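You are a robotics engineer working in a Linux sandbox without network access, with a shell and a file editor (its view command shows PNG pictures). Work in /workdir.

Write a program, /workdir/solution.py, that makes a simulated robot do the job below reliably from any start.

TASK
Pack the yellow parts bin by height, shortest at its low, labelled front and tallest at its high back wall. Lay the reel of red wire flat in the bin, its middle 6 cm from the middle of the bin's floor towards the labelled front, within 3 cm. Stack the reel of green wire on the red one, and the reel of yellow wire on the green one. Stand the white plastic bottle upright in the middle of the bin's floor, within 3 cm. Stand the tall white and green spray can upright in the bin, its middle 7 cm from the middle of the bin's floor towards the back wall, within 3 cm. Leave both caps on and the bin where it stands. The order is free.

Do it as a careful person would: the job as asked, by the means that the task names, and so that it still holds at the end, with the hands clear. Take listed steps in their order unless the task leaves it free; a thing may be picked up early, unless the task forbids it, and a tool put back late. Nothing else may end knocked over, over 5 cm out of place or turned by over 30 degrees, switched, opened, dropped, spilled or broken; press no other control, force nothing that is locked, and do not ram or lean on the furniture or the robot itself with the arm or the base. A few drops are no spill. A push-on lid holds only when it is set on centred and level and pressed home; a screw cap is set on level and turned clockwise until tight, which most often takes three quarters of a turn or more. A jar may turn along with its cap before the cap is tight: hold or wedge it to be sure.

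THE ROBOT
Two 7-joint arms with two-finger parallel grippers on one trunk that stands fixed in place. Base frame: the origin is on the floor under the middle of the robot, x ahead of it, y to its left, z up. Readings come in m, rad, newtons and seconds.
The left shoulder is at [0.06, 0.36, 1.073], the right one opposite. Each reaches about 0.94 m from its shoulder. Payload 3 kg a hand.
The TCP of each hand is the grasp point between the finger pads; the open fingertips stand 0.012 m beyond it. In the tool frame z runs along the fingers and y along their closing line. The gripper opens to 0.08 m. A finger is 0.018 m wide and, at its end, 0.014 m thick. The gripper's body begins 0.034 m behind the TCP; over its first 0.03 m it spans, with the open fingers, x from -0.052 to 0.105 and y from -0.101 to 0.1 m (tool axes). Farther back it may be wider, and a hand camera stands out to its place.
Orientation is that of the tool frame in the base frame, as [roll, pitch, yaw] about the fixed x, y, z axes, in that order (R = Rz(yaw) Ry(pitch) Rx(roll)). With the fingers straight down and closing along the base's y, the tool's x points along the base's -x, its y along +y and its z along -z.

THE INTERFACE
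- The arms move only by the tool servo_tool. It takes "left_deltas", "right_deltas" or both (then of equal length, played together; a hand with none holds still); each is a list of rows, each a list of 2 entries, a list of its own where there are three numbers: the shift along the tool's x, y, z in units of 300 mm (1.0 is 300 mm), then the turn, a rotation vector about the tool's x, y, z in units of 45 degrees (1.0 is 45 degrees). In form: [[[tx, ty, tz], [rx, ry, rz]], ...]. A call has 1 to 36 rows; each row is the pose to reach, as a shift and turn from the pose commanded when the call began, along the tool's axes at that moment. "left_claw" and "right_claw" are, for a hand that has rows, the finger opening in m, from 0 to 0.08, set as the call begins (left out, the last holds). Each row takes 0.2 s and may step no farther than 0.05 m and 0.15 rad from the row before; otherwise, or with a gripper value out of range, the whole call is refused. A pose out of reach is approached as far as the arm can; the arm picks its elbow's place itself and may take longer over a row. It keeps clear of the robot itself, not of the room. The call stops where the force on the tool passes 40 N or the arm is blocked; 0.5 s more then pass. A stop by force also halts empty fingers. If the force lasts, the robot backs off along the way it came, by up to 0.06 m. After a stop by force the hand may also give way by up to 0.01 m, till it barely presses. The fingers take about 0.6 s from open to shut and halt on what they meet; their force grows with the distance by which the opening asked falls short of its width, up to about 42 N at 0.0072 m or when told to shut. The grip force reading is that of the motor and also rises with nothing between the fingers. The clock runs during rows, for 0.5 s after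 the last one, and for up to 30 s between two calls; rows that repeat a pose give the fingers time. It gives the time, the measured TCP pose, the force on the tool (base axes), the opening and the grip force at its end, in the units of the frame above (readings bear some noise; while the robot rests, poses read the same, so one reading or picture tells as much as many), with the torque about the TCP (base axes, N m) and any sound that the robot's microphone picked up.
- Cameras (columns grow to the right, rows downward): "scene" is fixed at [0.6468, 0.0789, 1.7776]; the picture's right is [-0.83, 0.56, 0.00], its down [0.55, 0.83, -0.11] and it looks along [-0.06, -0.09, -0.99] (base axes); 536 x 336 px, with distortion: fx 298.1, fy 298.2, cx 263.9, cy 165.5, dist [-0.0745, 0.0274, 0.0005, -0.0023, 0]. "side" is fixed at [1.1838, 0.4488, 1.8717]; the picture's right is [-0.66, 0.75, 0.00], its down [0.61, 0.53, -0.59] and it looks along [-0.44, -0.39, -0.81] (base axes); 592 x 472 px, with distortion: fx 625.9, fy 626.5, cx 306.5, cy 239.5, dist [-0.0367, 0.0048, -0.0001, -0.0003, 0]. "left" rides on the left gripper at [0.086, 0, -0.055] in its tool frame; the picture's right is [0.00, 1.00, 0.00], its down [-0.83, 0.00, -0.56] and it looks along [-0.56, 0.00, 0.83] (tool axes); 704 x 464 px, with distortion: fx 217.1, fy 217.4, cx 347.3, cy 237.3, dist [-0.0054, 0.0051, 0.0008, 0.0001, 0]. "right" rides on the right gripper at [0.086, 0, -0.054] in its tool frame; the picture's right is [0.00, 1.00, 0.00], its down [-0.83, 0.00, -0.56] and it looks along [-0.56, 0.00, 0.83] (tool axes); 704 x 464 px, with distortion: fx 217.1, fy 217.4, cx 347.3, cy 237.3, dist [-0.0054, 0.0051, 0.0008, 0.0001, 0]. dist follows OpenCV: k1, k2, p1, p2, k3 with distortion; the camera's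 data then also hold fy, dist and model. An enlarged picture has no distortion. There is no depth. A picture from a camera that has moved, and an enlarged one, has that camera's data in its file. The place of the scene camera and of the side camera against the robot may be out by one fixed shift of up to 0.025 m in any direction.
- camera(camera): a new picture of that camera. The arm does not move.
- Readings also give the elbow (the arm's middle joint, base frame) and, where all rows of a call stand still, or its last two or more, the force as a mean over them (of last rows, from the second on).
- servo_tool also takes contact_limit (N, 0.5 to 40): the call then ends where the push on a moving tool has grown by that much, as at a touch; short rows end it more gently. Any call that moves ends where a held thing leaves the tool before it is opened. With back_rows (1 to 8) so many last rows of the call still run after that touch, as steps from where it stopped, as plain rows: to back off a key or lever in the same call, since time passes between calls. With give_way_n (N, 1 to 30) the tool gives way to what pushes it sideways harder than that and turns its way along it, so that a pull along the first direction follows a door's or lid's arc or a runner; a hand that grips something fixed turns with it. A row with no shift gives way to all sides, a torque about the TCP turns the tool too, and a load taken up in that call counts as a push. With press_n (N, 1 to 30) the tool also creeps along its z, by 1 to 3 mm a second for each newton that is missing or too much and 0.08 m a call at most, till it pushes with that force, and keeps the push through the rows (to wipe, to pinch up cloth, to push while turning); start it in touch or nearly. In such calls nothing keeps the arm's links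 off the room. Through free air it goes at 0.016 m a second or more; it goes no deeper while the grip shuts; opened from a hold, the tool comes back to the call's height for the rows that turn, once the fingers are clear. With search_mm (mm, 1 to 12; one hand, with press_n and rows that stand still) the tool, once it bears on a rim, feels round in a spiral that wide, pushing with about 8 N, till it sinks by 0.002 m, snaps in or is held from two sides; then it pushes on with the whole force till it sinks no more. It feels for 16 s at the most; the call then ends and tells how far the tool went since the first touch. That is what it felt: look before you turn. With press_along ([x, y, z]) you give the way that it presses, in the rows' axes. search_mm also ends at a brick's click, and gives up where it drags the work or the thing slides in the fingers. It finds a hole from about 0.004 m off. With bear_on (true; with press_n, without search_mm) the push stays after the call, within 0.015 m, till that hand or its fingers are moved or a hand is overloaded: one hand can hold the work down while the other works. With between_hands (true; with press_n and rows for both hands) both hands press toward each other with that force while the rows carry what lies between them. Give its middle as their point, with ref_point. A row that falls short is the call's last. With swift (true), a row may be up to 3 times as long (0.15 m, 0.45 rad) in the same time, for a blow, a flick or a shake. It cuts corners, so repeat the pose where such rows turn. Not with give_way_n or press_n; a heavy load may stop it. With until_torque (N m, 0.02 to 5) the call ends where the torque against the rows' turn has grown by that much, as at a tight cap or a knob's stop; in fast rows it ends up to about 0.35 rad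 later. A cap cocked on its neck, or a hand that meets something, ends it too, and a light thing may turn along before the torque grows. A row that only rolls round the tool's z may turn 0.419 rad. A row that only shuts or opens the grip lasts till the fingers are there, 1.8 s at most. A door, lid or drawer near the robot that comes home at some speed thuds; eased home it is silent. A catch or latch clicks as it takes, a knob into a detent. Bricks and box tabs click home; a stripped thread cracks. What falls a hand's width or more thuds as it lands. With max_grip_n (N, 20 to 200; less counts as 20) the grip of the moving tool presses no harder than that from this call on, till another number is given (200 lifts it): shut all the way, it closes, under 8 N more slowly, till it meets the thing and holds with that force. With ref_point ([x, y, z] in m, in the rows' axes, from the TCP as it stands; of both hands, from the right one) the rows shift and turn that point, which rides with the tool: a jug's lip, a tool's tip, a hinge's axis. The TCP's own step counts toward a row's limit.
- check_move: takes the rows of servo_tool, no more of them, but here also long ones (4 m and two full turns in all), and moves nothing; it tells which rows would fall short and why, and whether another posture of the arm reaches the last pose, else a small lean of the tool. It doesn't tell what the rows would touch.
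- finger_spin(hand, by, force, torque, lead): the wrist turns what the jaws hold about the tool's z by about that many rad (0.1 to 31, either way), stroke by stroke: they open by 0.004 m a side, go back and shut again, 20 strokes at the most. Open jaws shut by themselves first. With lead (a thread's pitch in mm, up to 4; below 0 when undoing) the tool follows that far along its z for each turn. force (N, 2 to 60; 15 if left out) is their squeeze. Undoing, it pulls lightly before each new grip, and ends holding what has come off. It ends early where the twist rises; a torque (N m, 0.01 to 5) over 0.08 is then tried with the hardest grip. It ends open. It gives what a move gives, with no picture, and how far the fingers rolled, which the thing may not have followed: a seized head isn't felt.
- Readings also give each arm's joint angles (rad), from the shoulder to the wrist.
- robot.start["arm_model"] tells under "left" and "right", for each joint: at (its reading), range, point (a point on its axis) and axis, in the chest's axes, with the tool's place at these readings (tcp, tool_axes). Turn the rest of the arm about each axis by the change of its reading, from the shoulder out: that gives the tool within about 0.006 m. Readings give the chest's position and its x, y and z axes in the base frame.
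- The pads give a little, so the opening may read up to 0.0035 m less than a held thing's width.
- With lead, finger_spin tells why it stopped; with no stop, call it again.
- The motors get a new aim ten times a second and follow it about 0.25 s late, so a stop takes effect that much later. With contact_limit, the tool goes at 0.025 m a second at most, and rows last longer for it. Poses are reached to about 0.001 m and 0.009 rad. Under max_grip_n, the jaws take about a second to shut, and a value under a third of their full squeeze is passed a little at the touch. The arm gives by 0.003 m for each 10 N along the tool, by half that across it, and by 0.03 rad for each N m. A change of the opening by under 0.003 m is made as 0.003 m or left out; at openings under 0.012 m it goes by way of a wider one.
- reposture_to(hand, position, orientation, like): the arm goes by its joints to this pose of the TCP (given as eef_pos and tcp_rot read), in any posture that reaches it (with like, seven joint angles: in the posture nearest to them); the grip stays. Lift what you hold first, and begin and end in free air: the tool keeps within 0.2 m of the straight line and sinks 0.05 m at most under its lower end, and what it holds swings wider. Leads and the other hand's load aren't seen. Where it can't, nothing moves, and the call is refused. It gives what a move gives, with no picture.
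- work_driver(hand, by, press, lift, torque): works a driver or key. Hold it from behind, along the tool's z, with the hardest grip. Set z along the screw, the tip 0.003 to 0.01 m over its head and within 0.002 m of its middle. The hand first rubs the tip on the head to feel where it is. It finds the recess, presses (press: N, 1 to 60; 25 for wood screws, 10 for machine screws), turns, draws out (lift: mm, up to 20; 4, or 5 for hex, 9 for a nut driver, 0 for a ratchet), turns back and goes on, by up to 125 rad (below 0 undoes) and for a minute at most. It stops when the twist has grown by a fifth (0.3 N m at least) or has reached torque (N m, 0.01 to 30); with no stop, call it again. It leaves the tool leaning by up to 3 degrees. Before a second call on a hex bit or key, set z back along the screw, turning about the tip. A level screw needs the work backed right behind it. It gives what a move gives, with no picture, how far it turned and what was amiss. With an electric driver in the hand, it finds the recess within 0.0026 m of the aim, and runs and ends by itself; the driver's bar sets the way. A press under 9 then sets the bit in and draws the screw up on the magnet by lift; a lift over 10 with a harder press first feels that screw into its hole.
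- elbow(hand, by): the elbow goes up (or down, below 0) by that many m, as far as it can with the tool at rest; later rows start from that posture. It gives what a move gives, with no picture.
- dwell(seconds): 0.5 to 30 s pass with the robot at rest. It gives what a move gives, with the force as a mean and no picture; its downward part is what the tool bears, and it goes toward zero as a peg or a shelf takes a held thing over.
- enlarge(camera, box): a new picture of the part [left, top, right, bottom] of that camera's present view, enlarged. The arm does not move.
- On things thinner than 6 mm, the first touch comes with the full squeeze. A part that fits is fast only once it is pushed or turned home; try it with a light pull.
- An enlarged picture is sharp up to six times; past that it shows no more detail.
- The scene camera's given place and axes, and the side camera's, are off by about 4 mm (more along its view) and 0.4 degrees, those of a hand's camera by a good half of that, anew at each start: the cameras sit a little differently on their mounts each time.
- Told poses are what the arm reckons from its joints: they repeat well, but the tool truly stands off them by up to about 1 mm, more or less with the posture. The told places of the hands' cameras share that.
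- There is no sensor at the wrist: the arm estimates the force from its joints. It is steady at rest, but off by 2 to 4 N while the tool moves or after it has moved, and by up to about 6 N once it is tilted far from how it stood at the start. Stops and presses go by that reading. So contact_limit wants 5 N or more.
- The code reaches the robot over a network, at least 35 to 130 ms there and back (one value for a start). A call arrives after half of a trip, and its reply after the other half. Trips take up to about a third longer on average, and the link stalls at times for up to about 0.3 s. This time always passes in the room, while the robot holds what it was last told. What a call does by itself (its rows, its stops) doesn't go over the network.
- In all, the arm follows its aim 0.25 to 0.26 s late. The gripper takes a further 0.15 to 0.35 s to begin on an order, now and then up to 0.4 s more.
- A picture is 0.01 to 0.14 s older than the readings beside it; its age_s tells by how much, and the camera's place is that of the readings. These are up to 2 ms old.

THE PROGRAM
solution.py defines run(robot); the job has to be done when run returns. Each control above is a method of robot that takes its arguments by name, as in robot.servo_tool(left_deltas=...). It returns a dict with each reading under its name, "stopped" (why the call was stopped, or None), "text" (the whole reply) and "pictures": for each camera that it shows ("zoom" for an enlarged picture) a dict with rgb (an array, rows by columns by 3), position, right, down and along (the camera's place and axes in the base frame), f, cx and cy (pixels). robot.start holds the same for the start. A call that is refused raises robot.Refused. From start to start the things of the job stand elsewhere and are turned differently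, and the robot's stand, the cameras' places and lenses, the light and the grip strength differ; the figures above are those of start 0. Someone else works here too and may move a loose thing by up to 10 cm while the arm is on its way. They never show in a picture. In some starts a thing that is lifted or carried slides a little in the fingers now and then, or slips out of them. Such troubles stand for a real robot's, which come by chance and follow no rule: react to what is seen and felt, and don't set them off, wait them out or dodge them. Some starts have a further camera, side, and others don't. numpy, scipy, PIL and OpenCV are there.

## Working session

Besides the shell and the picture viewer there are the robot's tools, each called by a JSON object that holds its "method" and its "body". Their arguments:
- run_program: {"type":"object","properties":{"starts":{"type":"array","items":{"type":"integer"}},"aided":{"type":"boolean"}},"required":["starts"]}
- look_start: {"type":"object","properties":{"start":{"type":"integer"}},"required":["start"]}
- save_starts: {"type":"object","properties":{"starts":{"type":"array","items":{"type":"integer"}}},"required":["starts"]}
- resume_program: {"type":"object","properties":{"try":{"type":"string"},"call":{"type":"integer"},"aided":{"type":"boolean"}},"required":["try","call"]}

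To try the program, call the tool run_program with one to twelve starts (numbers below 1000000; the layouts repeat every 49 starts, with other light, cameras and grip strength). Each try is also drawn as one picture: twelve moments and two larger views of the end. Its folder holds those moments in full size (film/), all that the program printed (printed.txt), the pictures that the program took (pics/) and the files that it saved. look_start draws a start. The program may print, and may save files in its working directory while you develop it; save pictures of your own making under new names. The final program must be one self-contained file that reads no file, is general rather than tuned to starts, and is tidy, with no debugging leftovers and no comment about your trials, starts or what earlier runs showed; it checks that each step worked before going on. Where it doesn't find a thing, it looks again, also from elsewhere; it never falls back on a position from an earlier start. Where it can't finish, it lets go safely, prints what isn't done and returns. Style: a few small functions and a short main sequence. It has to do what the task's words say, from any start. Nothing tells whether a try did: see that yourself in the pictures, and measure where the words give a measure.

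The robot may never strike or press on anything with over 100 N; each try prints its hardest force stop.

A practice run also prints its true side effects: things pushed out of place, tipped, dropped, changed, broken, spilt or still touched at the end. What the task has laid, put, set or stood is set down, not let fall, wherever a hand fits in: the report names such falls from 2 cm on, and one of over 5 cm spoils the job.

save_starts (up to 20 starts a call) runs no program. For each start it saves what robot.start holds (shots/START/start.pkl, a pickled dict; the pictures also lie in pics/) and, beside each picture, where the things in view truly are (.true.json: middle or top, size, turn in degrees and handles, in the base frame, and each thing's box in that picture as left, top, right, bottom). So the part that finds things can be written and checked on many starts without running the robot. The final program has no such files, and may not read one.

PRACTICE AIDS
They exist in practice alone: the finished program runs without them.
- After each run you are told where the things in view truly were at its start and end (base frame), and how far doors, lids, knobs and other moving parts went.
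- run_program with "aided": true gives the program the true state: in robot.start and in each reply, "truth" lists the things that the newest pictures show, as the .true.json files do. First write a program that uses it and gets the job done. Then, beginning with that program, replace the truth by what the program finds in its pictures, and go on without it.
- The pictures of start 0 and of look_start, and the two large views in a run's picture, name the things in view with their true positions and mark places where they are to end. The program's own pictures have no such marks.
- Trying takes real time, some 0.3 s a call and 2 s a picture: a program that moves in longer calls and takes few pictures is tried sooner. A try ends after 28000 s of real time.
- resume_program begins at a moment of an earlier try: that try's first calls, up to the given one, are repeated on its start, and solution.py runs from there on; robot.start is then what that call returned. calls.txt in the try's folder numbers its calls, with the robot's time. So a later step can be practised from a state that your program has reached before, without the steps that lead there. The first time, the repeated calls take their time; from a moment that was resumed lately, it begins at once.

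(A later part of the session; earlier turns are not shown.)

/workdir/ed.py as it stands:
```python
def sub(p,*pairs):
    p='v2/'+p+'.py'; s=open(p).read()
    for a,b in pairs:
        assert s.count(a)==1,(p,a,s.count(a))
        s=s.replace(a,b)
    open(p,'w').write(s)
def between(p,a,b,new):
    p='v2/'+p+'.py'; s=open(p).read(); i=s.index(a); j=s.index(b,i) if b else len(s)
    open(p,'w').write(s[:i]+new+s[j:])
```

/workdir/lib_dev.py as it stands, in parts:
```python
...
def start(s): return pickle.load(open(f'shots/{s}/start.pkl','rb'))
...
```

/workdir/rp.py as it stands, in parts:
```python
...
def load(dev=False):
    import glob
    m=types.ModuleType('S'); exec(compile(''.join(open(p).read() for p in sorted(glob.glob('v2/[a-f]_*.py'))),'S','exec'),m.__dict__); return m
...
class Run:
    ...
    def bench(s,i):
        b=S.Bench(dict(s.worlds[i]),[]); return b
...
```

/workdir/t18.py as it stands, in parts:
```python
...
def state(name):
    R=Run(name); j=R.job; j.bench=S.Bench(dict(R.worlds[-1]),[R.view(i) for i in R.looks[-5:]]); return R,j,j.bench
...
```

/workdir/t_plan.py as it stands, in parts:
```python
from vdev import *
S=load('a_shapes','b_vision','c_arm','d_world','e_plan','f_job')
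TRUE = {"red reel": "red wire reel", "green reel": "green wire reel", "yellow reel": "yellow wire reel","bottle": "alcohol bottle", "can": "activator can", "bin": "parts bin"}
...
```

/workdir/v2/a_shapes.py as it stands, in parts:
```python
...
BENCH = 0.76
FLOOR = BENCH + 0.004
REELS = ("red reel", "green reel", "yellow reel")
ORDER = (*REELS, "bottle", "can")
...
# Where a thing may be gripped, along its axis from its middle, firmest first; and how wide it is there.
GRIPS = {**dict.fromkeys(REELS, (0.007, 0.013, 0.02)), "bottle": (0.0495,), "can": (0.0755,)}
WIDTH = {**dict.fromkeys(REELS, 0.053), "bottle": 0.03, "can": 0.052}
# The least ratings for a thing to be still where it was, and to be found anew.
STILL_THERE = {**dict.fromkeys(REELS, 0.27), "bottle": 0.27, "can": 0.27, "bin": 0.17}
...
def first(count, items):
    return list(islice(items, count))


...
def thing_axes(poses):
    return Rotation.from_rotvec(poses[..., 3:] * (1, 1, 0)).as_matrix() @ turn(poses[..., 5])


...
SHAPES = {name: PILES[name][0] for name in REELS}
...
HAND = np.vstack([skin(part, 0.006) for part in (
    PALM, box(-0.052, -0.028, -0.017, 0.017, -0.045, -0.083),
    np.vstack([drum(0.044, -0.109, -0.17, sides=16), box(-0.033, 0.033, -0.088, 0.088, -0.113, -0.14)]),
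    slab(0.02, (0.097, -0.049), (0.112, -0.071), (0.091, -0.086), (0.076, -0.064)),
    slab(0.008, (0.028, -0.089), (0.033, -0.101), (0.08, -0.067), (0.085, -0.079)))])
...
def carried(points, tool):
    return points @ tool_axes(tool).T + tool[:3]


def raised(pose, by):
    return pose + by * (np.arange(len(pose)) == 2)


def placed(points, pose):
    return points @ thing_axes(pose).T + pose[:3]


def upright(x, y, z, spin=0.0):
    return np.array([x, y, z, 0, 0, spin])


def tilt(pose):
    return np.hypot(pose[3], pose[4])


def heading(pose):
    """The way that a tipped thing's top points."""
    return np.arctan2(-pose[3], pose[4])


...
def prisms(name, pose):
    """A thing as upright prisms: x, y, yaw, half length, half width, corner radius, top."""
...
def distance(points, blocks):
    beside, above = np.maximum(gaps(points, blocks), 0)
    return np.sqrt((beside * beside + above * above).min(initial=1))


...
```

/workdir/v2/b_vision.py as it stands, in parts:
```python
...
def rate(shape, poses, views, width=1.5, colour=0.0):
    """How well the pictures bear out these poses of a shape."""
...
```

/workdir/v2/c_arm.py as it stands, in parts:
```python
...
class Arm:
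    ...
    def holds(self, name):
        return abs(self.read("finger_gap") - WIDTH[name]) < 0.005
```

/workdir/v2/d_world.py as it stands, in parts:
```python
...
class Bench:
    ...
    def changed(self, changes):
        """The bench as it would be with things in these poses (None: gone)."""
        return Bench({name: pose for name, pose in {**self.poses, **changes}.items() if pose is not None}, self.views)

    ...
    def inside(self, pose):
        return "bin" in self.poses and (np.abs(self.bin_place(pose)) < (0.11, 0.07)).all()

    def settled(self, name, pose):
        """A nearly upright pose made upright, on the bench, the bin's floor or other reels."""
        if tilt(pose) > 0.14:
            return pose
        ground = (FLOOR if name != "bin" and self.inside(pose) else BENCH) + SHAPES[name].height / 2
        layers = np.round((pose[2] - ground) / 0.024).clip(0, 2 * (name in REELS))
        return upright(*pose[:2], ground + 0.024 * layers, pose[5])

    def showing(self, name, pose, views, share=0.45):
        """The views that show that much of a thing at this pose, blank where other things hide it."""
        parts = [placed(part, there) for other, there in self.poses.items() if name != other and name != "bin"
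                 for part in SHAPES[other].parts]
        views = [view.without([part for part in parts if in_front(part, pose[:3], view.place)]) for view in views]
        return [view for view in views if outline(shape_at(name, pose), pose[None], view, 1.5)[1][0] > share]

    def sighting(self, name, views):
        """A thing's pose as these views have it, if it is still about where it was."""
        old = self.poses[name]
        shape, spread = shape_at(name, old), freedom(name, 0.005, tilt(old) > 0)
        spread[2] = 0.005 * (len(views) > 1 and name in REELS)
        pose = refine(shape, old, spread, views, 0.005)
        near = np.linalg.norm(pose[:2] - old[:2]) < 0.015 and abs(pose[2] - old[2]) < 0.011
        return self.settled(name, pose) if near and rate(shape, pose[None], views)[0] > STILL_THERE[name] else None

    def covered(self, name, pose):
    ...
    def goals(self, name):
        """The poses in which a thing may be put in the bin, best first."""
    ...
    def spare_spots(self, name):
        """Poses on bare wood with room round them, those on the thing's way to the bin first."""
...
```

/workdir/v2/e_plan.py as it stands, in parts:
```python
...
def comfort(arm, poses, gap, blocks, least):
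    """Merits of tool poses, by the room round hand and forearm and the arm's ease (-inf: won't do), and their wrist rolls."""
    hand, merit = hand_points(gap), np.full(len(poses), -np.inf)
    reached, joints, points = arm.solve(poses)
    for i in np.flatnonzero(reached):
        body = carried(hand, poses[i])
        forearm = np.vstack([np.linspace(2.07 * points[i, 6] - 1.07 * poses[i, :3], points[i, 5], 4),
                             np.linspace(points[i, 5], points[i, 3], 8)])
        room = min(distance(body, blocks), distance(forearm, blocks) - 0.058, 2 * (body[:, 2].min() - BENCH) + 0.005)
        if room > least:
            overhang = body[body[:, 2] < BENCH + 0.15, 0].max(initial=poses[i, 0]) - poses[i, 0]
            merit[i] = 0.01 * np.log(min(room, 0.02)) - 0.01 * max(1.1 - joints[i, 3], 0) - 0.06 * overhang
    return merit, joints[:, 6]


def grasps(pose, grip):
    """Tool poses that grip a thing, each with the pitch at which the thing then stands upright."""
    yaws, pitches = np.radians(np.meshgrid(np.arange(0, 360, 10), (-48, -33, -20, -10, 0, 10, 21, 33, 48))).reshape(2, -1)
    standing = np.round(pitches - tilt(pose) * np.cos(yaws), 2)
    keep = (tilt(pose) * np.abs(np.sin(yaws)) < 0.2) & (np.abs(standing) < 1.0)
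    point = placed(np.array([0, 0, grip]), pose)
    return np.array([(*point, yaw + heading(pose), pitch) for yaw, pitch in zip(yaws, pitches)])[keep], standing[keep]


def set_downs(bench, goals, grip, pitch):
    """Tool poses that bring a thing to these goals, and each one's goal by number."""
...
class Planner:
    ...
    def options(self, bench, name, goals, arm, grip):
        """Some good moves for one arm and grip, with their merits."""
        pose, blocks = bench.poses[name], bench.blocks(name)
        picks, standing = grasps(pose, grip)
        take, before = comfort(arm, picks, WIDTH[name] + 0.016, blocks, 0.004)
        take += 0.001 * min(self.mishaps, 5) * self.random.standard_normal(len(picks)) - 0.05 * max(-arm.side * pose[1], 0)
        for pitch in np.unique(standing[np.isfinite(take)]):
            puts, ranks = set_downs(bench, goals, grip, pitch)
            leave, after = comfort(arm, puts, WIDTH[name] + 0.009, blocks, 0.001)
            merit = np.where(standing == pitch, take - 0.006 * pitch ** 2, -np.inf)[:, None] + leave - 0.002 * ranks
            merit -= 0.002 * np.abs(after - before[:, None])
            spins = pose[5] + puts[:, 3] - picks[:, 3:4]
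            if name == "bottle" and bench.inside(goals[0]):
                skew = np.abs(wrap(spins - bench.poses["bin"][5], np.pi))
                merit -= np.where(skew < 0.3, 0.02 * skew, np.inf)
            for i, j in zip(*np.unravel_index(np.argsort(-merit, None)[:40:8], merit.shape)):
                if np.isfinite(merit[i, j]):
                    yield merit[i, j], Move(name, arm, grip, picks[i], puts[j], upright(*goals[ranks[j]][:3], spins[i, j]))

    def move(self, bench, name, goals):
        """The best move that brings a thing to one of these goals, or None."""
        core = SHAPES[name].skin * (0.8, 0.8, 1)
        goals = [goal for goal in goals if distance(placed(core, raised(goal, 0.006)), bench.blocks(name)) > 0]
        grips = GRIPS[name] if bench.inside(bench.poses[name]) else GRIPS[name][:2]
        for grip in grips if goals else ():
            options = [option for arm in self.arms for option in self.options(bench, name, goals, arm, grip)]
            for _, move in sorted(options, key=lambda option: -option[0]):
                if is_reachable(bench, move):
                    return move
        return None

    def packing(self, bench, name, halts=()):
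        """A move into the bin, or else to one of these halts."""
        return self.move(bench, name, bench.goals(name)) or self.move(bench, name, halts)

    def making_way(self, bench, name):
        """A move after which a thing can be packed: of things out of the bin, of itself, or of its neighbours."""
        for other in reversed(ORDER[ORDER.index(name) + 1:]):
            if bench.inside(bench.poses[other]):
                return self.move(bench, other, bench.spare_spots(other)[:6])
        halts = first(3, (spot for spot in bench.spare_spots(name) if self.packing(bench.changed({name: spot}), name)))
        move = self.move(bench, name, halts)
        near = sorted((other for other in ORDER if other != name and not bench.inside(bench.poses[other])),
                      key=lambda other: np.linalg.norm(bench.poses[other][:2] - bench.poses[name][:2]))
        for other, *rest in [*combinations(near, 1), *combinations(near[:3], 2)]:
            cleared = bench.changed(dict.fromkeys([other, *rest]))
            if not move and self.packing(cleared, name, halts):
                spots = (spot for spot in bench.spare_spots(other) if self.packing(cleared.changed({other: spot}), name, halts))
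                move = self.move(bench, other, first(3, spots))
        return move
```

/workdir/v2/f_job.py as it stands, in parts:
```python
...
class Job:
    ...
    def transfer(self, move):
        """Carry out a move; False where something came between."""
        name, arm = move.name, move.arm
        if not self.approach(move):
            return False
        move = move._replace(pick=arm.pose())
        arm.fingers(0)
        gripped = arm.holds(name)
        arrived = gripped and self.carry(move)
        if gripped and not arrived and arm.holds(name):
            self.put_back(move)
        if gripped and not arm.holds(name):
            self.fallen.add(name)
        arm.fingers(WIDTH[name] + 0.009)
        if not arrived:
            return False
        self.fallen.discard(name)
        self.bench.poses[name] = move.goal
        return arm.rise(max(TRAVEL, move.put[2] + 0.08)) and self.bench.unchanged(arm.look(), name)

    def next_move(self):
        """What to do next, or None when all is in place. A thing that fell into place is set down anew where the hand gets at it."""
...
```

View /workdir/pics/m.png

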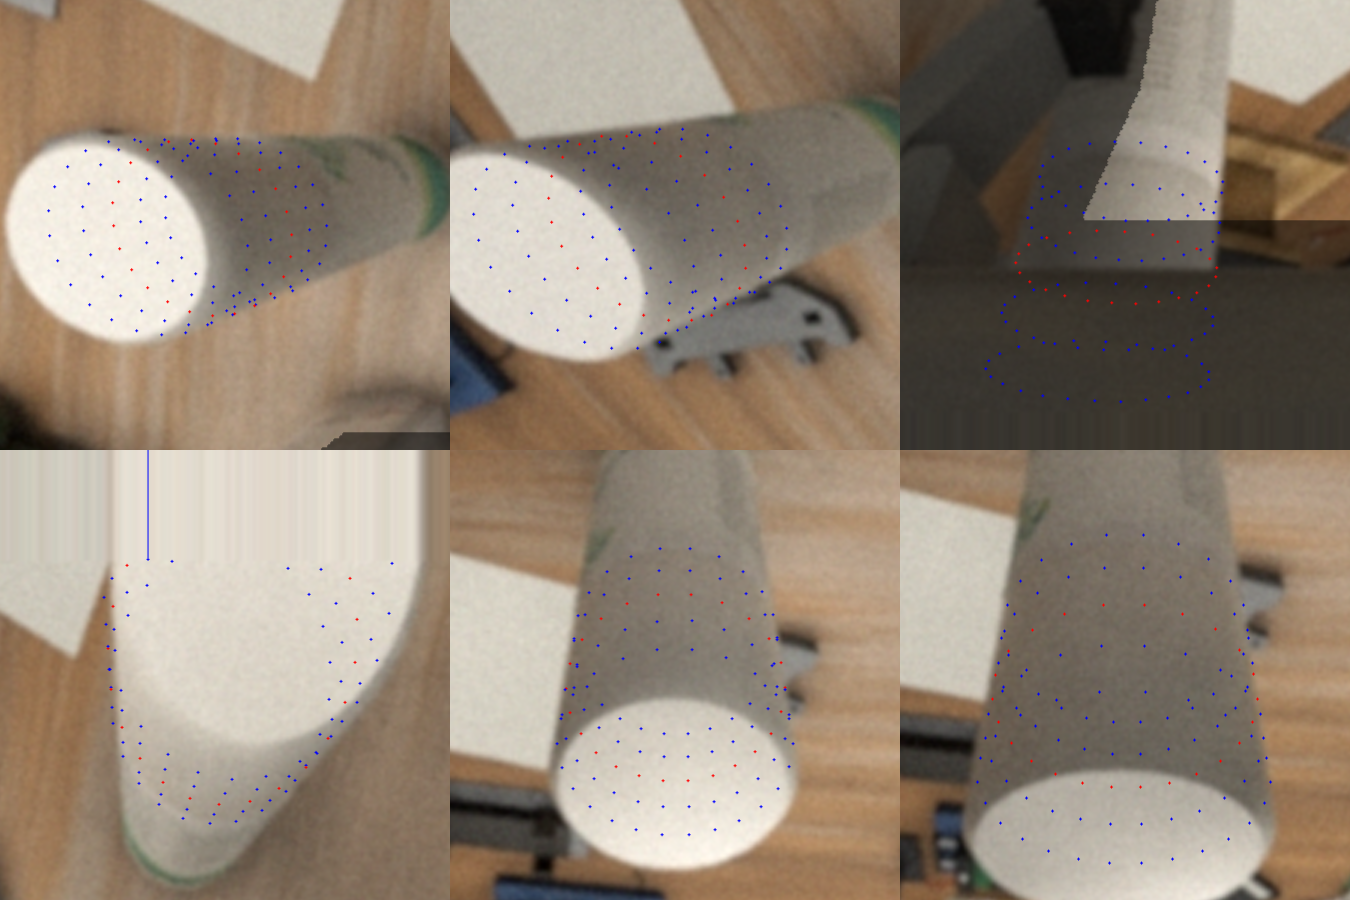

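```bash
cd /workdir && ls runs/010_start52; grep -nE "PLAN.*'can'|DONE can" runs/010_start52/trace.txt | cut -c1-190 | head -30; python - <<'E'
import pickle
log=pickle.load(open('runs/010_start52/log.pkl','rb'))
last=None
for i,(n,k,r) in enumerate(log):
    t=[(x['name'],[round(c,3) for c in x.get('centre',x.get('top',[]))],x.get('tilt')) for x in r.get('truth') or () if 'can' in x['name'] or 'cap' in x['name'] or 'activ' in x['name']]
    if t and str(t)!=last and i>300: print(i,t); last=str(t)
print([x for x in log[0][2]['truth'] if 'can' in x['name'] or 'cap' in x['name'] or 'bottle' in x['name']])
E
```

```text
calls.txt
film
film.png
log.pkl
pics
printed.txt
solution.py
trace.txt
135:PLAN can 1s -> ('can', 'right', [0.572, -0.241, 0.927, 2.269, 0.576], [0.739, 0.161, 0.931, 3.228, 0.58])
150:DONE can False can 6,3 true [0.565, -0.244, 0.853, 2.0, 259.0]
159:PLAN bottle 3s -> ('can', 'right', [0.571, -0.241, 0.927, 4.538, 0.367], [0.7, -0.33, 0.927, 4.45, 0.37])
163:DONE can False can -1,0 true [0.563, -0.246, 0.852, 0.0, 259.0]
171:PLAN bottle 3s -> ('can', 'right', [0.562, -0.246, 0.927, 2.967, 0.576], [0.68, -0.35, 0.927, 1.657, 0.58])
187:DONE can True can 0,2 true [0.68, -0.351, 0.852, 0.0, 184.0]
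188:PLAN bottle 3s -> ('can', 'right', [0.68, -0.349, 0.927, 1.745, -0.576], [0.8, -0.45, 0.927, 1.483, -0.58])
195:DONE can False can -0,5 true [0.68, -0.351, 0.852, 0.0, 184.0]
204:PLAN bottle 3s -> ('can', 'right', [0.68, -0.346, 0.927, 2.443, 0.367], [0.68, -0.19, 0.927, 2.704, 0.37])
219:DONE can True can -1,1 true [0.682, -0.194, 0.852, 0.0, 199.0]
220:PLAN bottle 3s -> ('can', 'right', [0.681, -0.193, 0.927, 2.094, -0.175], [0.8, -0.39, 0.927, 1.832, -0.17])
234:DONE can True can -1,4 true [0.8, -0.395, 0.852, 0.0, 184.0]
235:PLAN bottle 2s -> ('can', 'right', [0.799, -0.391, 0.927, 2.618, 0.367], [0.72, -0.25, 0.927, 2.879, 0.37])
249:DONE can False can -22,28 true [0.742, -0.278, 0.852, 0.0, 198.0]
257:PLAN bottle 3s -> ('can', 'right', [0.744, -0.279, 0.927, 2.094, -0.349], [0.66, -0.41, 0.927, 1.832, -0.35])
272:DONE can True can -1,3 true [0.661, -0.415, 0.852, 0.0, 183.0]
273:PLAN bottle 3s -> ('can', 'right', [0.66, -0.412, 0.927, 1.745, -0.349], [0.78, -0.51, 0.927, 1.657, -0.35])
280:DONE can False can -1,4 true [0.661, -0.415, 0.852, 0.0, 183.0]
289:PLAN bottle 3s -> ('can', 'right', [0.66, -0.411, 0.927, 1.222, 0.175], [0.76, -0.29, 0.927, 1.308, 0.17])
304:DONE can True can 1,3 true [0.759, -0.294, 0.852, 0.0, 188.0]
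305:PLAN bottle 3s -> ('can', 'right', [0.76, -0.291, 0.927, 1.396, 0.0], [0.64, -0.19, 0.927, 1.657, 0.0])
319:DONE can True can -0,3 true [0.639, -0.193, 0.852, 0.0, 203.0]
320:PLAN bottle 3s -> ('can', 'right', [0.639, -0.19, 0.927, 2.618, -0.838], [0.74, -0.31, 0.927, 1.308, -0.84])
325:DONE can False can -6,5 true [0.639, -0.193, 0.852, 0.0, 203.0]
334:PLAN bottle 3s -> ('can', 'right', [0.633, -0.188, 0.927, 1.222, 0.0], [0.76, -0.27, 0.927, 1.133, 0.0])
349:DONE can True can 1,4 true [0.759, -0.273, 0.852, 0.0, 198.0]
350:PLAN bottle 2s -> ('can', 'right', [0.76, -0.269, 0.927, 0.175, 0.0], [0.76, -0.43, 0.927, 6.195, 0.0])
364:DONE can True can 3,1 true [0.756, -0.432, 0.852, 0.0, 183.0]
365:PLAN bottle 3s -> ('can', 'right', [0.759, -0.431, 0.927, 5.76, -0.175], [0.62, -0.51, 0.927, 5.671, -0.17])
379:DONE can True can 2,-1 true [0.617, -0.507, 0.852, 0.0, 178.0]
301 [('activator can', [0.759, -0.294, 0.837], 0), ('can cap', [0.759, -0.294, 0.92], 0)]
306 [('activator can', [0.759, -0.294, 0.838], 0), ('can cap', [0.759, -0.294, 0.92], 0)]
307 [('activator can', [0.64, -0.194, 0.858], 0), ('can cap', [0.641, -0.194, 0.94], 0)]
308 [('activator can', [0.64, -0.193, 0.857], 0), ('can cap', [0.641, -0.193, 0.94], 0)]
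309 [('activator can', [0.639, -0.193, 0.838], 0), ('can cap', [0.64, -0.193, 0.92], 0)]
310 [('activator can', [0.639, -0.193, 0.837], 0), ('can cap', [0.639, -0.193, 0.92], 0)]
337 [('activator can', [0.76, -0.274, 0.857], 0), ('can cap', [0.759, -0.274, 0.94], 0)]
338 [('activator can', [0.759, -0.273, 0.858], 0), ('can cap', [0.759, -0.273, 0.941], 0)]
339 [('activator can', [0.759, -0.273, 0.838], 0), ('can cap', [0.759, -0.273, 0.92], 0)]
340 [('activator can', [0.759, -0.273, 0.837], 0), ('can cap', [0.759, -0.273, 0.92], 0)]
349 [('activator can', [0.758, -0.272, 0.838], 0), ('can cap', [0.758, -0.272, 0.92], 0)]
350 [('activator can', [0.757, -0.431, 0.859], 1), ('can cap', [0.757, -0.43, 0.942], 1)]
351 [('activator can', [0.756, -0.431, 0.857], 1), ('can cap', [0.756, -0.43, 0.94], 1)]
352 [('activator can', [0.756, -0.431, 0.838], 1), ('can cap', [0.757, -0.431, 0.92], 1)]
353 [('activator can', [0.756, -0.432, 0.837], 0), ('can cap', [0.756, -0.432, 0.92], 0)]
362 [('activator can', [0.756, -0.432, 0.838], 0), ('can cap', [0.756, -0.432, 0.92], 0)]
363 [('activator can', [0.617, -0.508, 0.857], 1), ('can cap', [0.618, -0.509, 0.94], 1)]
364 [('activator can', [0.617, -0.508, 0.858], 1), ('can cap', [0.618, -0.509, 0.94], 1)]
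365 [('activator can', [0.617, -0.508, 0.838], 1), ('can cap', [0.618, -0.509, 0.92], 1)]
366 [('activator can', [0.617, -0.507, 0.837], 0), ('can cap', [0.617, -0.507, 0.92], 0)]
375 [('activator can', [0.617, -0.507, 0.838], 0), ('can cap', [0.617, -0.507, 0.92], 0)]
376 [('activator can', [0.778, -0.515, 0.858], 0), ('can cap', [0.778, -0.515, 0.94], 0)]
378 [('activator can', [0.778, -0.515, 0.838], 0), ('can cap', [0.778, -0.515, 0.92], 0)]
379 [('activator can', [0.778, -0.515, 0.837], 0), ('can cap', [0.778, -0.515, 0.92], 0)]
388 [('activator can', [0.778, -0.515, 0.838], 0), ('can cap', [0.778, -0.515, 0.92], 0)]
389 [('activator can', [0.621, -0.51, 0.856], 1), ('can cap', [0.62, -0.51, 0.938], 1)]
390 [('activator can', [0.62, -0.511, 0.856], 0), ('can cap', [0.619, -0.511, 0.939], 0)]
391 [('activator can', [0.618, -0.512, 0.838], 0), ('can cap', [0.618, -0.511, 0.92], 0)]
392 [('activator can', [0.619, -0.512, 0.837], 0), ('can cap', [0.619, -0.512, 0.92], 0)]
401 [('activator can', [0.618, -0.512, 0.838], 0), ('can cap', [0.618, -0.512, 0.92], 0)]
402 [('activator can', [0.761, -0.43, 0.858], 1), ('can cap', [0.761, -0.431, 0.94], 1)]
403 [('activator can', [0.76, -0.427, 0.857], 1), ('can cap', [0.759, -0.428, 0.94], 1)]
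404 [('activator can', [0.76, -0.428, 0.838], 1), ('can cap', [0.76, -0.429, 0.92], 1)]
405 [('activator can', [0.76, -0.428, 0.837], 0), ('can cap', [0.76, -0.428, 0.92], 0)]
415 [('activator can', [0.76, -0.427, 0.837], 0), ('can cap', [0.76, -0.427, 0.92], 0)]
416 [('activator can', [0.641, -0.53, 0.858], 0), ('can cap', [0.641, -0.53, 0.94], 0)]
417 [('activator can', [0.641, -0.531, 0.857], 0), ('can cap', [0.641, -0.531, 0.94], 0)]
418 [('activator can', [0.642, -0.531, 0.838], 0), ('can cap', [0.642, -0.531, 0.92], 0)]
419 [('activator can', [0.642, -0.531, 0.837], 0), ('can cap', [0.642, -0.531, 0.92], 0)]
430 [('activator can', [0.759, -0.53, 0.837], 0), ('can cap', [0.759, -0.53, 0.921], 0)]
436 [('activator can', [0.759, -0.53, 0.837], 0)]
440 [('activator can', [0.759, -0.53, 0.837], 0), ('can cap', [0.759, -0.53, 0.921], 0)]
450 [('activator can', [0.759, -0.53, 0.837], 0), ('can cap', [0.759, -0.531, 0.921], 0)]
451 [('activator can', [0.702, -0.457, 0.786], 90), ('can cap', [0.662, -0.415, 0.942], 1)]
452 [('activator can', [0.702, -0.457, 0.786], 90), ('can cap', [0.664, -0.416, 0.942], 0)]
453 [('activator can', [0.702, -0.457, 0.786], 90), ('can cap', [0.662, -0.415, 0.915], 0)]
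454 [('activator can', [0.711, -0.45, 0.786], 90)]
[{'name': 'alcohol bottle', 'centre': [0.719, -0.189, 0.818], 'size': [0.068, 0.042, 0.116], 'yaw': -123.0, 'tilt': 0, 'foot_top_z': [0.76, 0.876]}, {'name': 'activator can', 'centre': [0.571, -0.243, 0.837], 'size': [0.052, 0.052, 0.155], 'yaw': 176.0, 'tilt': 0, 'foot_top_z': [0.76, 0.915]}, {'name': 'can cap', 'centre': [0.571, -0.243, 0.92], 'size': [0.053, 0.053, 0.051], 'yaw': 176.0, 'tilt': 0, 'foot_top_z': [0.894, 0.945]}]
```

```bash
cd /workdir && tail -32 runs/010_start52/trace.txt | cut -c1-200 | head -24; python - <<'E'
import pickle,numpy as np
log=pickle.load(open('runs/010_start52/log.pkl','rb'))
for i in (429,430,448,449,450,451,452,453):
    n,k,r=log[i]
    if n=='camera': continue
    print(i,np.round(r['right_force'],1),np.round(r['right_torque'],2),r['right_finger_gap'],r['right_grip_force'],r.get('sound'),np.round(r['right_tcp_rot'],2),[(x['name'],x['centre'],x['tilt']) for x in r['truth'] if 'can' in x['name']])
print(np.round(np.array(log[451][1]['right_deltas']).reshape(-1,6)*[.3,.3,.3,.785,.785,.785],3))
E
```

```text
    446 t881 r rows5 [0.759, -0.527, 0.977] gap 0.0680  
  LOOK True can -0,2
    448 t884 r rows6 [0.759, -0.529, 0.926] gap 0.0680  
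  LOOK True can -0,1
    450 t886 r rows4 [0.759, -0.528, 0.926] gap 0.0518  
    451 t888 r rows5 [0.659, -0.41, 0.948] gap 0.0505  
    452 t888 r rows1 [0.661, -0.411, 0.947] gap 0.0505  
    453 t891 r rows9 [0.659, -0.41, 0.921] gap 0.0505  
    454 t892 r rows4 [0.659, -0.41, 0.921] gap 0.0595  
    455 t893 r rows3 [0.659, -0.41, 1.019] gap 0.0595  
  LOOK False can -51,40,50 tilt 0/90.0
DONE can False can -51,40,50 tilt 0/90.0 true [0.711, -0.45, 0.801, 90.0, 128.0]
    457 t898 r rows18 [0.63, -0.399, 1.15] gap 0.0800  
    458 t899 l rows5 [0.631, 0.399, 1.15] gap 0.0799  
    461 t901 r rows6 [0.63, -0.14, 1.151] gap 0.0800  
    462 t903 l rows6 [0.63, 0.14, 1.15] gap 0.0799  
    465 t906 r rows9 [0.42, -0.449, 1.12] gap 0.0800  
    466 t907 l rows2 [0.668, 0.102, 1.149] gap 0.0799  
SURVEY 19s missing [] doubted ((),): red -4,-1 | gre -5,-2 | yel -4,-3 | bot 2,1,8 a-5 tilt 98/90.0 | can 10,-14,-18 tilt 79/90.0 | bin -1,-2 a-2
PLAN bottle 2s -> ('can', 'right', [0.678, -0.404, 0.798, 2.185, 0.838], [0.76, -0.27, 0.927, 6.719, -0.54])
    468 t931 l rows10 [0.42, 0.45, 1.121] gap 0.0799  
    469 t935 r rows18 [0.678, -0.404, 1.019] gap 0.0680  
  LOOK True can 9,-9,-18 tilt 56/90.0
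DONE can False can 9,-9,-18 tilt 56/90.0 true [0.711, -0.45, 0.801, 90.0, 128.0]
429 [-0.9  0.5  0.9] [-0.13  0.04 -0.1 ] 0.0519 37.0 None [ 3.14 -0.    2.97] [('activator can', [0.642, -0.531, 0.837], 0), ('can cap', [0.642, -0.531, 0.92], 0)]
430 [-2.7  0.6 -1. ] [-0.19 -0.17 -0.03] 0.0231 0.0 None [-3.14  0.    3.05] [('activator can', [0.759, -0.53, 0.837], 0), ('can cap', [0.759, -0.53, 0.921], 0)]
448 [-0.9  0.5  0.2] [-0.06 -0.01  0.03] 0.068 0.1 None [-3.14 -0.84 -1.4 ] [('activator can', [0.759, -0.53, 0.837], 0), ('can cap', [0.759, -0.53, 0.921], 0)]
450 [-2.9  0.3 -1.5] [-0.18 -0.15  0.17] 0.0518 37.1 None [ 3.14 -0.84 -1.4 ] [('activator can', [0.759, -0.53, 0.837], 0), ('can cap', [0.759, -0.531, 0.921], 0)]
451 [-0.8  0.4 -2.5] [-0.23 -0.05 -0.05] 0.0505 36.6 None [-3.14 -0.83 -0.96] [('activator can', [0.702, -0.457, 0.786], 90), ('can cap', [0.662, -0.415, 0.942], 1)]
452 [-2.1  1.4 -3. ] [-0.36 -0.1  -0.08] 0.0505 36.8 None [-3.14 -0.85 -0.96] [('activator can', [0.702, -0.457, 0.786], 90), ('can cap', [0.664, -0.416, 0.942], 0)]
453 [-0.9  0.6 -2.9] [-0.33 -0.08 -0.1 ] 0.0505 37.0 None [ 3.14 -0.84 -0.96] [('activator can', [0.702, -0.457, 0.786], 90), ('can cap', [0.662, -0.415, 0.915], 0)]
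[[ 0.006  0.008 -0.023  0.039 -0.005 -0.032]
 [-0.014  0.025 -0.045  0.111 -0.004 -0.097]
 [-0.034  0.043 -0.068  0.184 -0.003 -0.162]
 [-0.054  0.06  -0.091  0.256 -0.001 -0.227]
 [-0.074  0.077 -0.113  0.329 -0.    -0.291]]
```

```bash
cd /workdir && sed -n '448,452p' runs/010_start52/calls.txt | cut -c1-160; cat > solution.py <<'E'
import numpy as np
from scipy.spatial.transform import Rotation as Ro
PRESS=True
def run(robot):
    R=Ro.from_euler('xyz',robot.start['right_tcp_rot']).as_matrix()
    def go(dz,n,**k):
        r=robot.servo_tool(right_deltas=[[(R.T@[0,0,dz*(i+1)/n]/.3).tolist(),[0,0,0]] for i in range(n)],**k)
        print(dz,r['right_eef_pos'],r['right_force'],r['right_finger_gap'],r.get('sound'),(r['stopped'] or '')[:60],[(x['centre'][2],x['tilt']) for x in r['truth'] if 'can' in x['name']])
        return r
    z=robot.start['right_eef_pos'][2]
    if PRESS:
        r=go(-.014,7,contact_limit=26)
        go(z-r['right_eef_pos'][2],2)
    go(.015,2); go(0,10); go(.01,1); go(-.01,1); go(0,10); go(-.015,4); go(0,3,right_claw=.07)
E
```

```text
448 883.6 s servo_tool
449 883.6 s camera
450 885.5 s servo_tool
451 887.5 s servo_tool
452 888.3 s servo_tool
```

{"method": "resume_program", "body": {"try": "010_start52", "call": 450, "aided": true}}

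```text
start 52: the program ran to its end; ended at 900 s after 9 calls; force stops 1, the hardest at 46 N; side effects: alcohol tipped; picture: runs/012_start52/film.png
truly, at the start (base frame, m): red wire reel middle [0.64, -0.26, 0.772], turned -176.0 degrees; parts bin top [0.696, 0.102, 0.764], turned -34.0 degrees; green wire reel middle [0.622, -0.096, 0.772], turned -22.0 degrees; yellow wire reel middle [0.647, 0.359, 0.772], turned -154.0 degrees; alcohol bottle middle [0.719, -0.189, 0.818], turned -123.0 degrees; activator can middle [0.571, -0.243, 0.837], turned 176.0 degrees; can cap middle [0.571, -0.243, 0.92], turned 176.0 degrees; lid middle [0.719, -0.189, 0.87], turned -123.0 degrees; parts bin middle [0.696, 0.102, 0.822], turned -34.0 degrees; radio aerial middle [0.873, 0.223, 0.859], turned to 0.6 degrees (shut -45.0, open 3.0); motor lead middle [0.897, 0.285, 0.863], turned to -0.0 degrees (shut 0.0, open 60.0); cab door middle [0.891, 0.392, 0.862], turned to 0.0 degrees (shut 0.0, open 65.0); battery socket middle [0.921, 0.257, 0.869], turned to 0.0 degrees (shut -25.0, open 0.0); video lead middle [0.949, 0.311, 0.935], turned to 0.0 degrees (shut -50.0, open 50.0); video loom middle [0.937, 0.299, 0.898], turned to -0.0 degrees (shut -25.0, open 25.0); cooling fan middle [0.95, 0.347, 0.946], turned to 0.0 degrees (shut 0.0, open 360.0)
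truly, at the end (base frame, m): red wire reel middle [0.66, 0.07, 0.776], turned -153.0 degrees; parts bin top [0.699, 0.104, 0.764], turned -33.0 degrees; green wire reel middle [0.662, 0.075, 0.8], turned -98.0 degrees; yellow wire reel middle [0.66, 0.074, 0.824], turned -168.0 degrees; alcohol bottle middle [0.728, 0.144, 0.785], turned 139.0 degrees; activator can middle [0.759, -0.53, 0.837], turned 38.0 degrees; can cap middle [0.759, -0.53, 0.92], turned 50.0 degrees; work stand middle [0.945, -0.435, 0.793], turned -90.0 degrees; fresh paper towel middle [0.9, -0.27, 0.76], its own corners [[0.852, -0.205, 0.76], [0.839, -0.324, 0.76], [0.948, -0.336, 0.76], [0.961, -0.216, 0.76]], 100% lying open; wire offcut middle [1.075, -0.522, 0.761], turned -80.0 degrees; wire offcut middle [1.074, -0.501, 0.761], turned -120.0 degrees; spliced lead middle [1.144, -0.56, 0.868], turned -90.0 degrees; heat-shrink sleeve middle [1.144, -0.56, 0.866], slid to 0.0 (shut -0.06, open 0.06); soldering pen rest middle [1.005, -0.278, 0.775], turned -90.0 degrees; left crocodile clip middle [1.156, -0.508, 0.873], turned to -0.5 degrees (shut -8.0, open 28.0); right crocodile clip middle [1.156, -0.612, 0.873], turned to -0.5 degrees (shut -8.0, open 28.0)
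truly, parts that move: radio aerial turns from -45 (shut) to 3 (open) degrees: 0.6 at the start, 0.6 to 0.6 on the way, 0.6 at the end; motor lead turns from 0 (shut) to 60 (open) degrees: -0 at the start, -0 to -0 on the way, -0 at the end; cab door turns from 0 (shut) to 65 (open) degrees: 0 at the start, 0 to 0 on the way, 0 at the end; battery socket turns from -25 (shut) to 0 (open) degrees: 0 at the start, 0 to 0 on the way, 0 at the end; video lead turns from -50 (shut) to 50 (open) degrees: 0 at the start, 0 to 0 on the way, 0 at the end; video loom turns from -25 (shut) to 25 (open) degrees: -0 at the start, -0 to -0 on the way, -0 at the end; cooling fan turns from 0 (shut) to 360 (open) degrees: 0 at the start, 0 to 0 on the way, 0 at the end; truck camera turns from 0 (shut) to 48 (open) degrees: -0 at the start, -0 to -0 on the way, -0 at the end
-0.014 [0.759, -0.5278, 0.9253] [-6.2, -0.9, 20.7] 0.0518 None  [(0.837, 0), (0.92, 0)]
0.0011999999999999789 [0.7591, -0.5278, 0.9253] [-6.0, -0.9, 18.8] 0.0518 None  [(0.837, 0), (0.92, 0)]
0.015 [0.7589, -0.5285, 0.9285] [-0.2, 0.7, -5.6] 0.0518 None  [(0.841, 0), (0.923, 0)]
0 [0.7589, -0.5285, 0.9287] [-0.3, 0.8, -5.6] 0.0518 None  [(0.841, 0), (0.923, 0)]
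0.01 [0.7593, -0.5289, 0.9389] [-2.3, -1.2, -4.9] 0.0518 None  [(0.851, 0), (0.934, 0)]
-0.01 [0.7587, -0.5283, 0.929] [-0.4, 0.4, -3.3] 0.0518 None  [(0.841, 0), (0.924, 0)]
0 [0.7587, -0.5288, 0.929] [-0.1, 0.0, -3.9] 0.0518 None  [(0.841, 0), (0.924, 0)]
-0.015 [0.7595, -0.5283, 0.9253] [-5.4, -0.8, 18.3] 0.0518 None  [(0.838, 0), (0.92, 0)]
0 [0.7595, -0.5282, 0.9253] [-0.8, 0.8, -2.4] 0.0698 None  [(0.837, 0), (0.92, 0)]
```

```bash
cd /workdir && python - <<'E'
import pickle,glob,numpy as np
for d in sorted(glob.glob('runs/009*')+glob.glob('runs/01[01]*')):
    log=pickle.load(open(d+'/log.pkl','rb')); last=0; o=[]
    for i,(n,k,r) in enumerate(log):
        t={x['name']:x for x in r.get('truth') or () if 'can' in x['name']}
        if len(t)==2:
            a=(t['can cap']['yaw']-t['activator can']['yaw']+180)%360-180; dz=t['can cap']['centre'][2]-t['activator can']['centre'][2]
            if abs(a-last)>1.5: o.append((i,a,round(dz,3))); last=a
    print(d,o)
E
sed -i 's/^PRESS=True/PRESS=False/' solution.py
```

```text
runs/009_start1 []
runs/009_start29 []
runs/010_start49 []
runs/010_start51 []
runs/010_start52 [(430, 12.0, 0.084), (451, 46.0, 0.156)]
runs/010_start53 []
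runs/010_start54 []
runs/010_start57 []
runs/010_start58 []
runs/010_start86 []
runs/011_start52 []
runs/011_start59 []
runs/011_start60 []
runs/011_start61 []
runs/011_start62 []
runs/011_start63 []
runs/011_start64 []
runs/011_start65 []
runs/011_start66 []
runs/011_start67 []
runs/011_start68 []
runs/011_start86 []
```

{"method": "resume_program", "body": {"try": "010_start52", "call": 450, "aided": true}}

```text
start 52: the program ran to its end; ended at 896 s after 7 calls; force stops 0; side effects: alcohol tipped; picture: runs/013_start52/film.png
truly, at the start (base frame, m): red wire reel middle [0.64, -0.26, 0.772], turned -176.0 degrees; parts bin top [0.696, 0.102, 0.764], turned -34.0 degrees; green wire reel middle [0.622, -0.096, 0.772], turned -22.0 degrees; yellow wire reel middle [0.647, 0.359, 0.772], turned -154.0 degrees; alcohol bottle middle [0.719, -0.189, 0.818], turned -123.0 degrees; activator can middle [0.571, -0.243, 0.837], turned 176.0 degrees; can cap middle [0.571, -0.243, 0.92], turned 176.0 degrees; lid middle [0.719, -0.189, 0.87], turned -123.0 degrees; parts bin middle [0.696, 0.102, 0.822], turned -34.0 degrees; radio aerial middle [0.873, 0.223, 0.859], turned to 0.6 degrees (shut -45.0, open 3.0); motor lead middle [0.897, 0.285, 0.863], turned to -0.0 degrees (shut 0.0, open 60.0); cab door middle [0.891, 0.392, 0.862], turned to 0.0 degrees (shut 0.0, open 65.0); battery socket middle [0.921, 0.257, 0.869], turned to 0.0 degrees (shut -25.0, open 0.0); video lead middle [0.949, 0.311, 0.935], turned to 0.0 degrees (shut -50.0, open 50.0); video loom middle [0.937, 0.299, 0.898], turned to -0.0 degrees (shut -25.0, open 25.0); cooling fan middle [0.95, 0.347, 0.946], turned to 0.0 degrees (shut 0.0, open 360.0)
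truly, at the end (base frame, m): red wire reel middle [0.66, 0.07, 0.776], turned -153.0 degrees; parts bin top [0.699, 0.104, 0.764], turned -33.0 degrees; green wire reel middle [0.662, 0.075, 0.8], turned -98.0 degrees; yellow wire reel middle [0.66, 0.074, 0.824], turned -168.0 degrees; alcohol bottle middle [0.728, 0.144, 0.785], turned 139.0 degrees; activator can middle [0.759, -0.53, 0.837], turned 38.0 degrees; can cap middle [0.759, -0.53, 0.921], turned 50.0 degrees; work stand middle [0.945, -0.435, 0.793], turned -90.0 degrees; fresh paper towel middle [0.9, -0.27, 0.76], its own corners [[0.852, -0.205, 0.76], [0.839, -0.324, 0.76], [0.948, -0.336, 0.76], [0.961, -0.216, 0.76]], 100% lying open; wire offcut middle [1.075, -0.522, 0.761], turned -80.0 degrees; wire offcut middle [1.074, -0.501, 0.761], turned -120.0 degrees; spliced lead middle [1.144, -0.56, 0.868], turned -90.0 degrees; heat-shrink sleeve middle [1.144, -0.56, 0.866], slid to 0.0 (shut -0.06, open 0.06); soldering pen rest middle [1.005, -0.278, 0.775], turned -90.0 degrees; left crocodile clip middle [1.156, -0.508, 0.873], turned to -0.5 degrees (shut -8.0, open 28.0); right crocodile clip middle [1.156, -0.612, 0.873], turned to -0.5 degrees (shut -8.0, open 28.0)
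truly, parts that move: radio aerial turns from -45 (shut) to 3 (open) degrees: 0.6 at the start, 0.6 to 0.6 on the way, 0.6 at the end; motor lead turns from 0 (shut) to 60 (open) degrees: -0 at the start, -0 to -0 on the way, -0 at the end; cab door turns from 0 (shut) to 65 (open) degrees: 0 at the start, 0 to 0 on the way, 0 at the end; battery socket turns from -25 (shut) to 0 (open) degrees: 0 at the start, 0 to 0 on the way, 0 at the end; video lead turns from -50 (shut) to 50 (open) degrees: 0 at the start, 0 to 0 on the way, 0 at the end; video loom turns from -25 (shut) to 25 (open) degrees: -0 at the start, -0 to -0 on the way, -0 at the end; cooling fan turns from 0 (shut) to 360 (open) degrees: 0 at the start, 0 to 0 on the way, 0 at the end; heat-shrink sleeve slides from -60 (shut) to 60 (open) mm: 0 at the start, 0 to 0 on the way, 0 at the end
0.015 [0.759, -0.5288, 0.9418] [-1.0, 0.1, -2.4] 0.0518 None  [(0.837, 0), (0.936, 0)]
0 [0.759, -0.5288, 0.9418] [-1.1, 0.3, -2.1] 0.0518 None  [(0.837, 0), (0.936, 0)]
0.01 [0.7588, -0.5292, 0.9518] [-1.7, -0.2, -3.6] 0.0518 None  [(0.837, 0), (0.946, 0)]
-0.01 [0.7588, -0.5285, 0.9422] [-1.5, -0.6, -1.6] 0.0518 None  [(0.837, 0), (0.937, 0)]
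0 [0.7587, -0.5288, 0.9421] [-1.5, -0.7, -1.4] 0.0518 None  [(0.837, 0), (0.937, 0)]
-0.015 [0.7589, -0.5285, 0.927] [-0.2, 1.2, -0.6] 0.0518 None  [(0.838, 0), (0.922, 0)]
0 [0.7589, -0.5285, 0.927] [0.0, 1.2, -0.6] 0.0698 None  [(0.837, 0), (0.921, 0)]
```

```bash
cd /workdir && python - <<'E'
from ed import *
sub('a_shapes',('''"bottle": (0.0495,), "can": (0.0755,)}''','''"bottle": (0.0495,), "can": (0.0755,)}
CAN_BODY = 0.03'''))
between('d_world','    def settled(','    def showing(','''    def settled(self, name, pose):
        """A pose made exact where it is nearly upright (on the bench, the bin's floor or other reels) or nearly lying."""
        if name in REELS and thing_axes(pose)[:, 2] @ (-0.3, 0, 1) < 0:
            pose = tipped_to(pose, tilt(pose) - np.pi)
        ground = FLOOR if name != "bin" and self.inside(pose) else BENCH
        if tilt(pose) < 0.14:
            ground += SHAPES[name].height / 2
            layers = np.round((pose[2] - ground) / 0.024).clip(0, 2 * (name in REELS))
            return upright(*pose[:2], ground + 0.024 * layers, pose[5])
        if abs(tilt(pose) - np.pi / 2) < 0.2 and not self.inside(pose):
            pose = tipped_to(pose, np.pi / 2)
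            return raised(pose, ground - placed(SHAPES[name].corners, pose)[:, 2].min())
        return pose

''')
sub('a_shapes',('''def heading(pose):''','''def tipped_to(pose, angle):
    return pose * np.repeat([1, angle / tilt(pose), 1], (3, 2, 1))


def heading(pose):'''))
sub('d_world',('''        return self.settled(name, pose) if near and rate(shape, pose[None], views)[0] > STILL_THERE[name] else None
''','''        shaded = name in ("bottle", "can") and np.linalg.norm(old[:3] - views[0].place) < 0.15 + SHAPES[name].height / 4
        least = STILL_THERE[name] * (0.5 if shaded else 1)
        return self.settled(name, pose) if near and rate(shape, pose[None], views)[0] > least else None
'''))
sub('e_plan',('''        room = min(distance(body, blocks), distance(forearm, blocks) - 0.058, 2 * (body[:, 2].min() - BENCH) + 0.005)
''','''        room = min(distance(body, blocks), 2 * (body[:, 2].min() - BENCH) + 0.005,
                   distance(forearm, blocks) - 0.058, forearm[:, 2].min() - BENCH - 0.07)
'''),('(np.abs(standing) < 1.0)','(np.abs(standing) < 1.65)'),
('''            puts, ranks = set_downs(bench, goals, grip, pitch)
''','''            puts, ranks = set_downs(bench, goals, grip, pitch)
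            if distance(carried(HAND, puts[0]), prisms(name, goals[0])) < 0.001 and name == "can":
                continue
'''),
('''        grips = GRIPS[name] if bench.inside(bench.poses[name]) else GRIPS[name][:2]
''','''        grips = GRIPS[name] if bench.inside(bench.poses[name]) else GRIPS[name][:2]
        if name == "can" and tilt(bench.poses[name]) > 1:
            grips = [CAN_BODY]
'''))
between('e_plan','    def making_way(',None,'''    def making_way(self, bench, name):
        """A move after which a thing can be packed: of things out of the bin, of itself, or of its neighbours."""
        for other in reversed(ORDER[ORDER.index(name) + 1:]):
            if bench.inside(bench.poses[other]):
                return self.move(bench, other, bench.spare_spots(other)[:6])
        near = sorted((other for other in ORDER if other != name and not bench.inside(bench.poses[other])),
                      key=lambda other: np.linalg.norm(bench.poses[other][:2] - bench.poses[name][:2]))
        for others in [(), *combinations(near, 1), *combinations(near[:3], 2)]:
            cleared = bench.changed(dict.fromkeys(others))
            halts = first(3, (spot for spot in cleared.spare_spots(name) if self.packing(cleared.changed({name: spot}), name)))
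            move = self.packing(cleared, name, halts)
            if move and others:
                spots = (spot for spot in bench.spare_spots(others[0]) if self.packing(cleared.changed({others[0]: spot}), name, halts))
                move = self.move(bench, others[0], first(3, spots))
            if move:
                return move
        return None
''')
sub('f_job',('''        gripped = arm.holds(name)
''','''        gripped = arm.holds(name)
        if gripped and name == "can" and name in self.fallen and not tilt(self.bench.poses[name]):
            # A fall can unseat the cap, which the can is lifted by: press it home.
            arm.move(raised(move.pick, -0.014), step=0.002, contact_limit=26)
'''))
E
python - <<'E'
from t18 import *
R,j,b=state('011_start86'); name='red reel'
for k in range(4):
    t=time.time(); m=j.next_move(); print(m.name,m.arm.hand,m.grip,m.pick.round(2),m.put.round(2),round(time.time()-t)); b.poses[m.name]=m.goal
E
```

```text
red reel right 0.007 [ 0.79 -0.24  0.78  3.14  0.84] [ 0.66 -0.23  0.78  5.45  0.84] 24
red reel left 0.013 [ 0.66 -0.23  0.78  2.44  0.37] [0.7  0.12 0.81 4.4  0.37] 2
green reel left 0.007 [ 0.69 -0.11  0.78  3.67  0.37] [0.71 0.12 0.81 4.22 0.37] 2
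yellow reel left 0.007 [0.72 0.33 0.78 4.01 0.  ] [0.71 0.12 0.83 4.05 0.  ] 1
```

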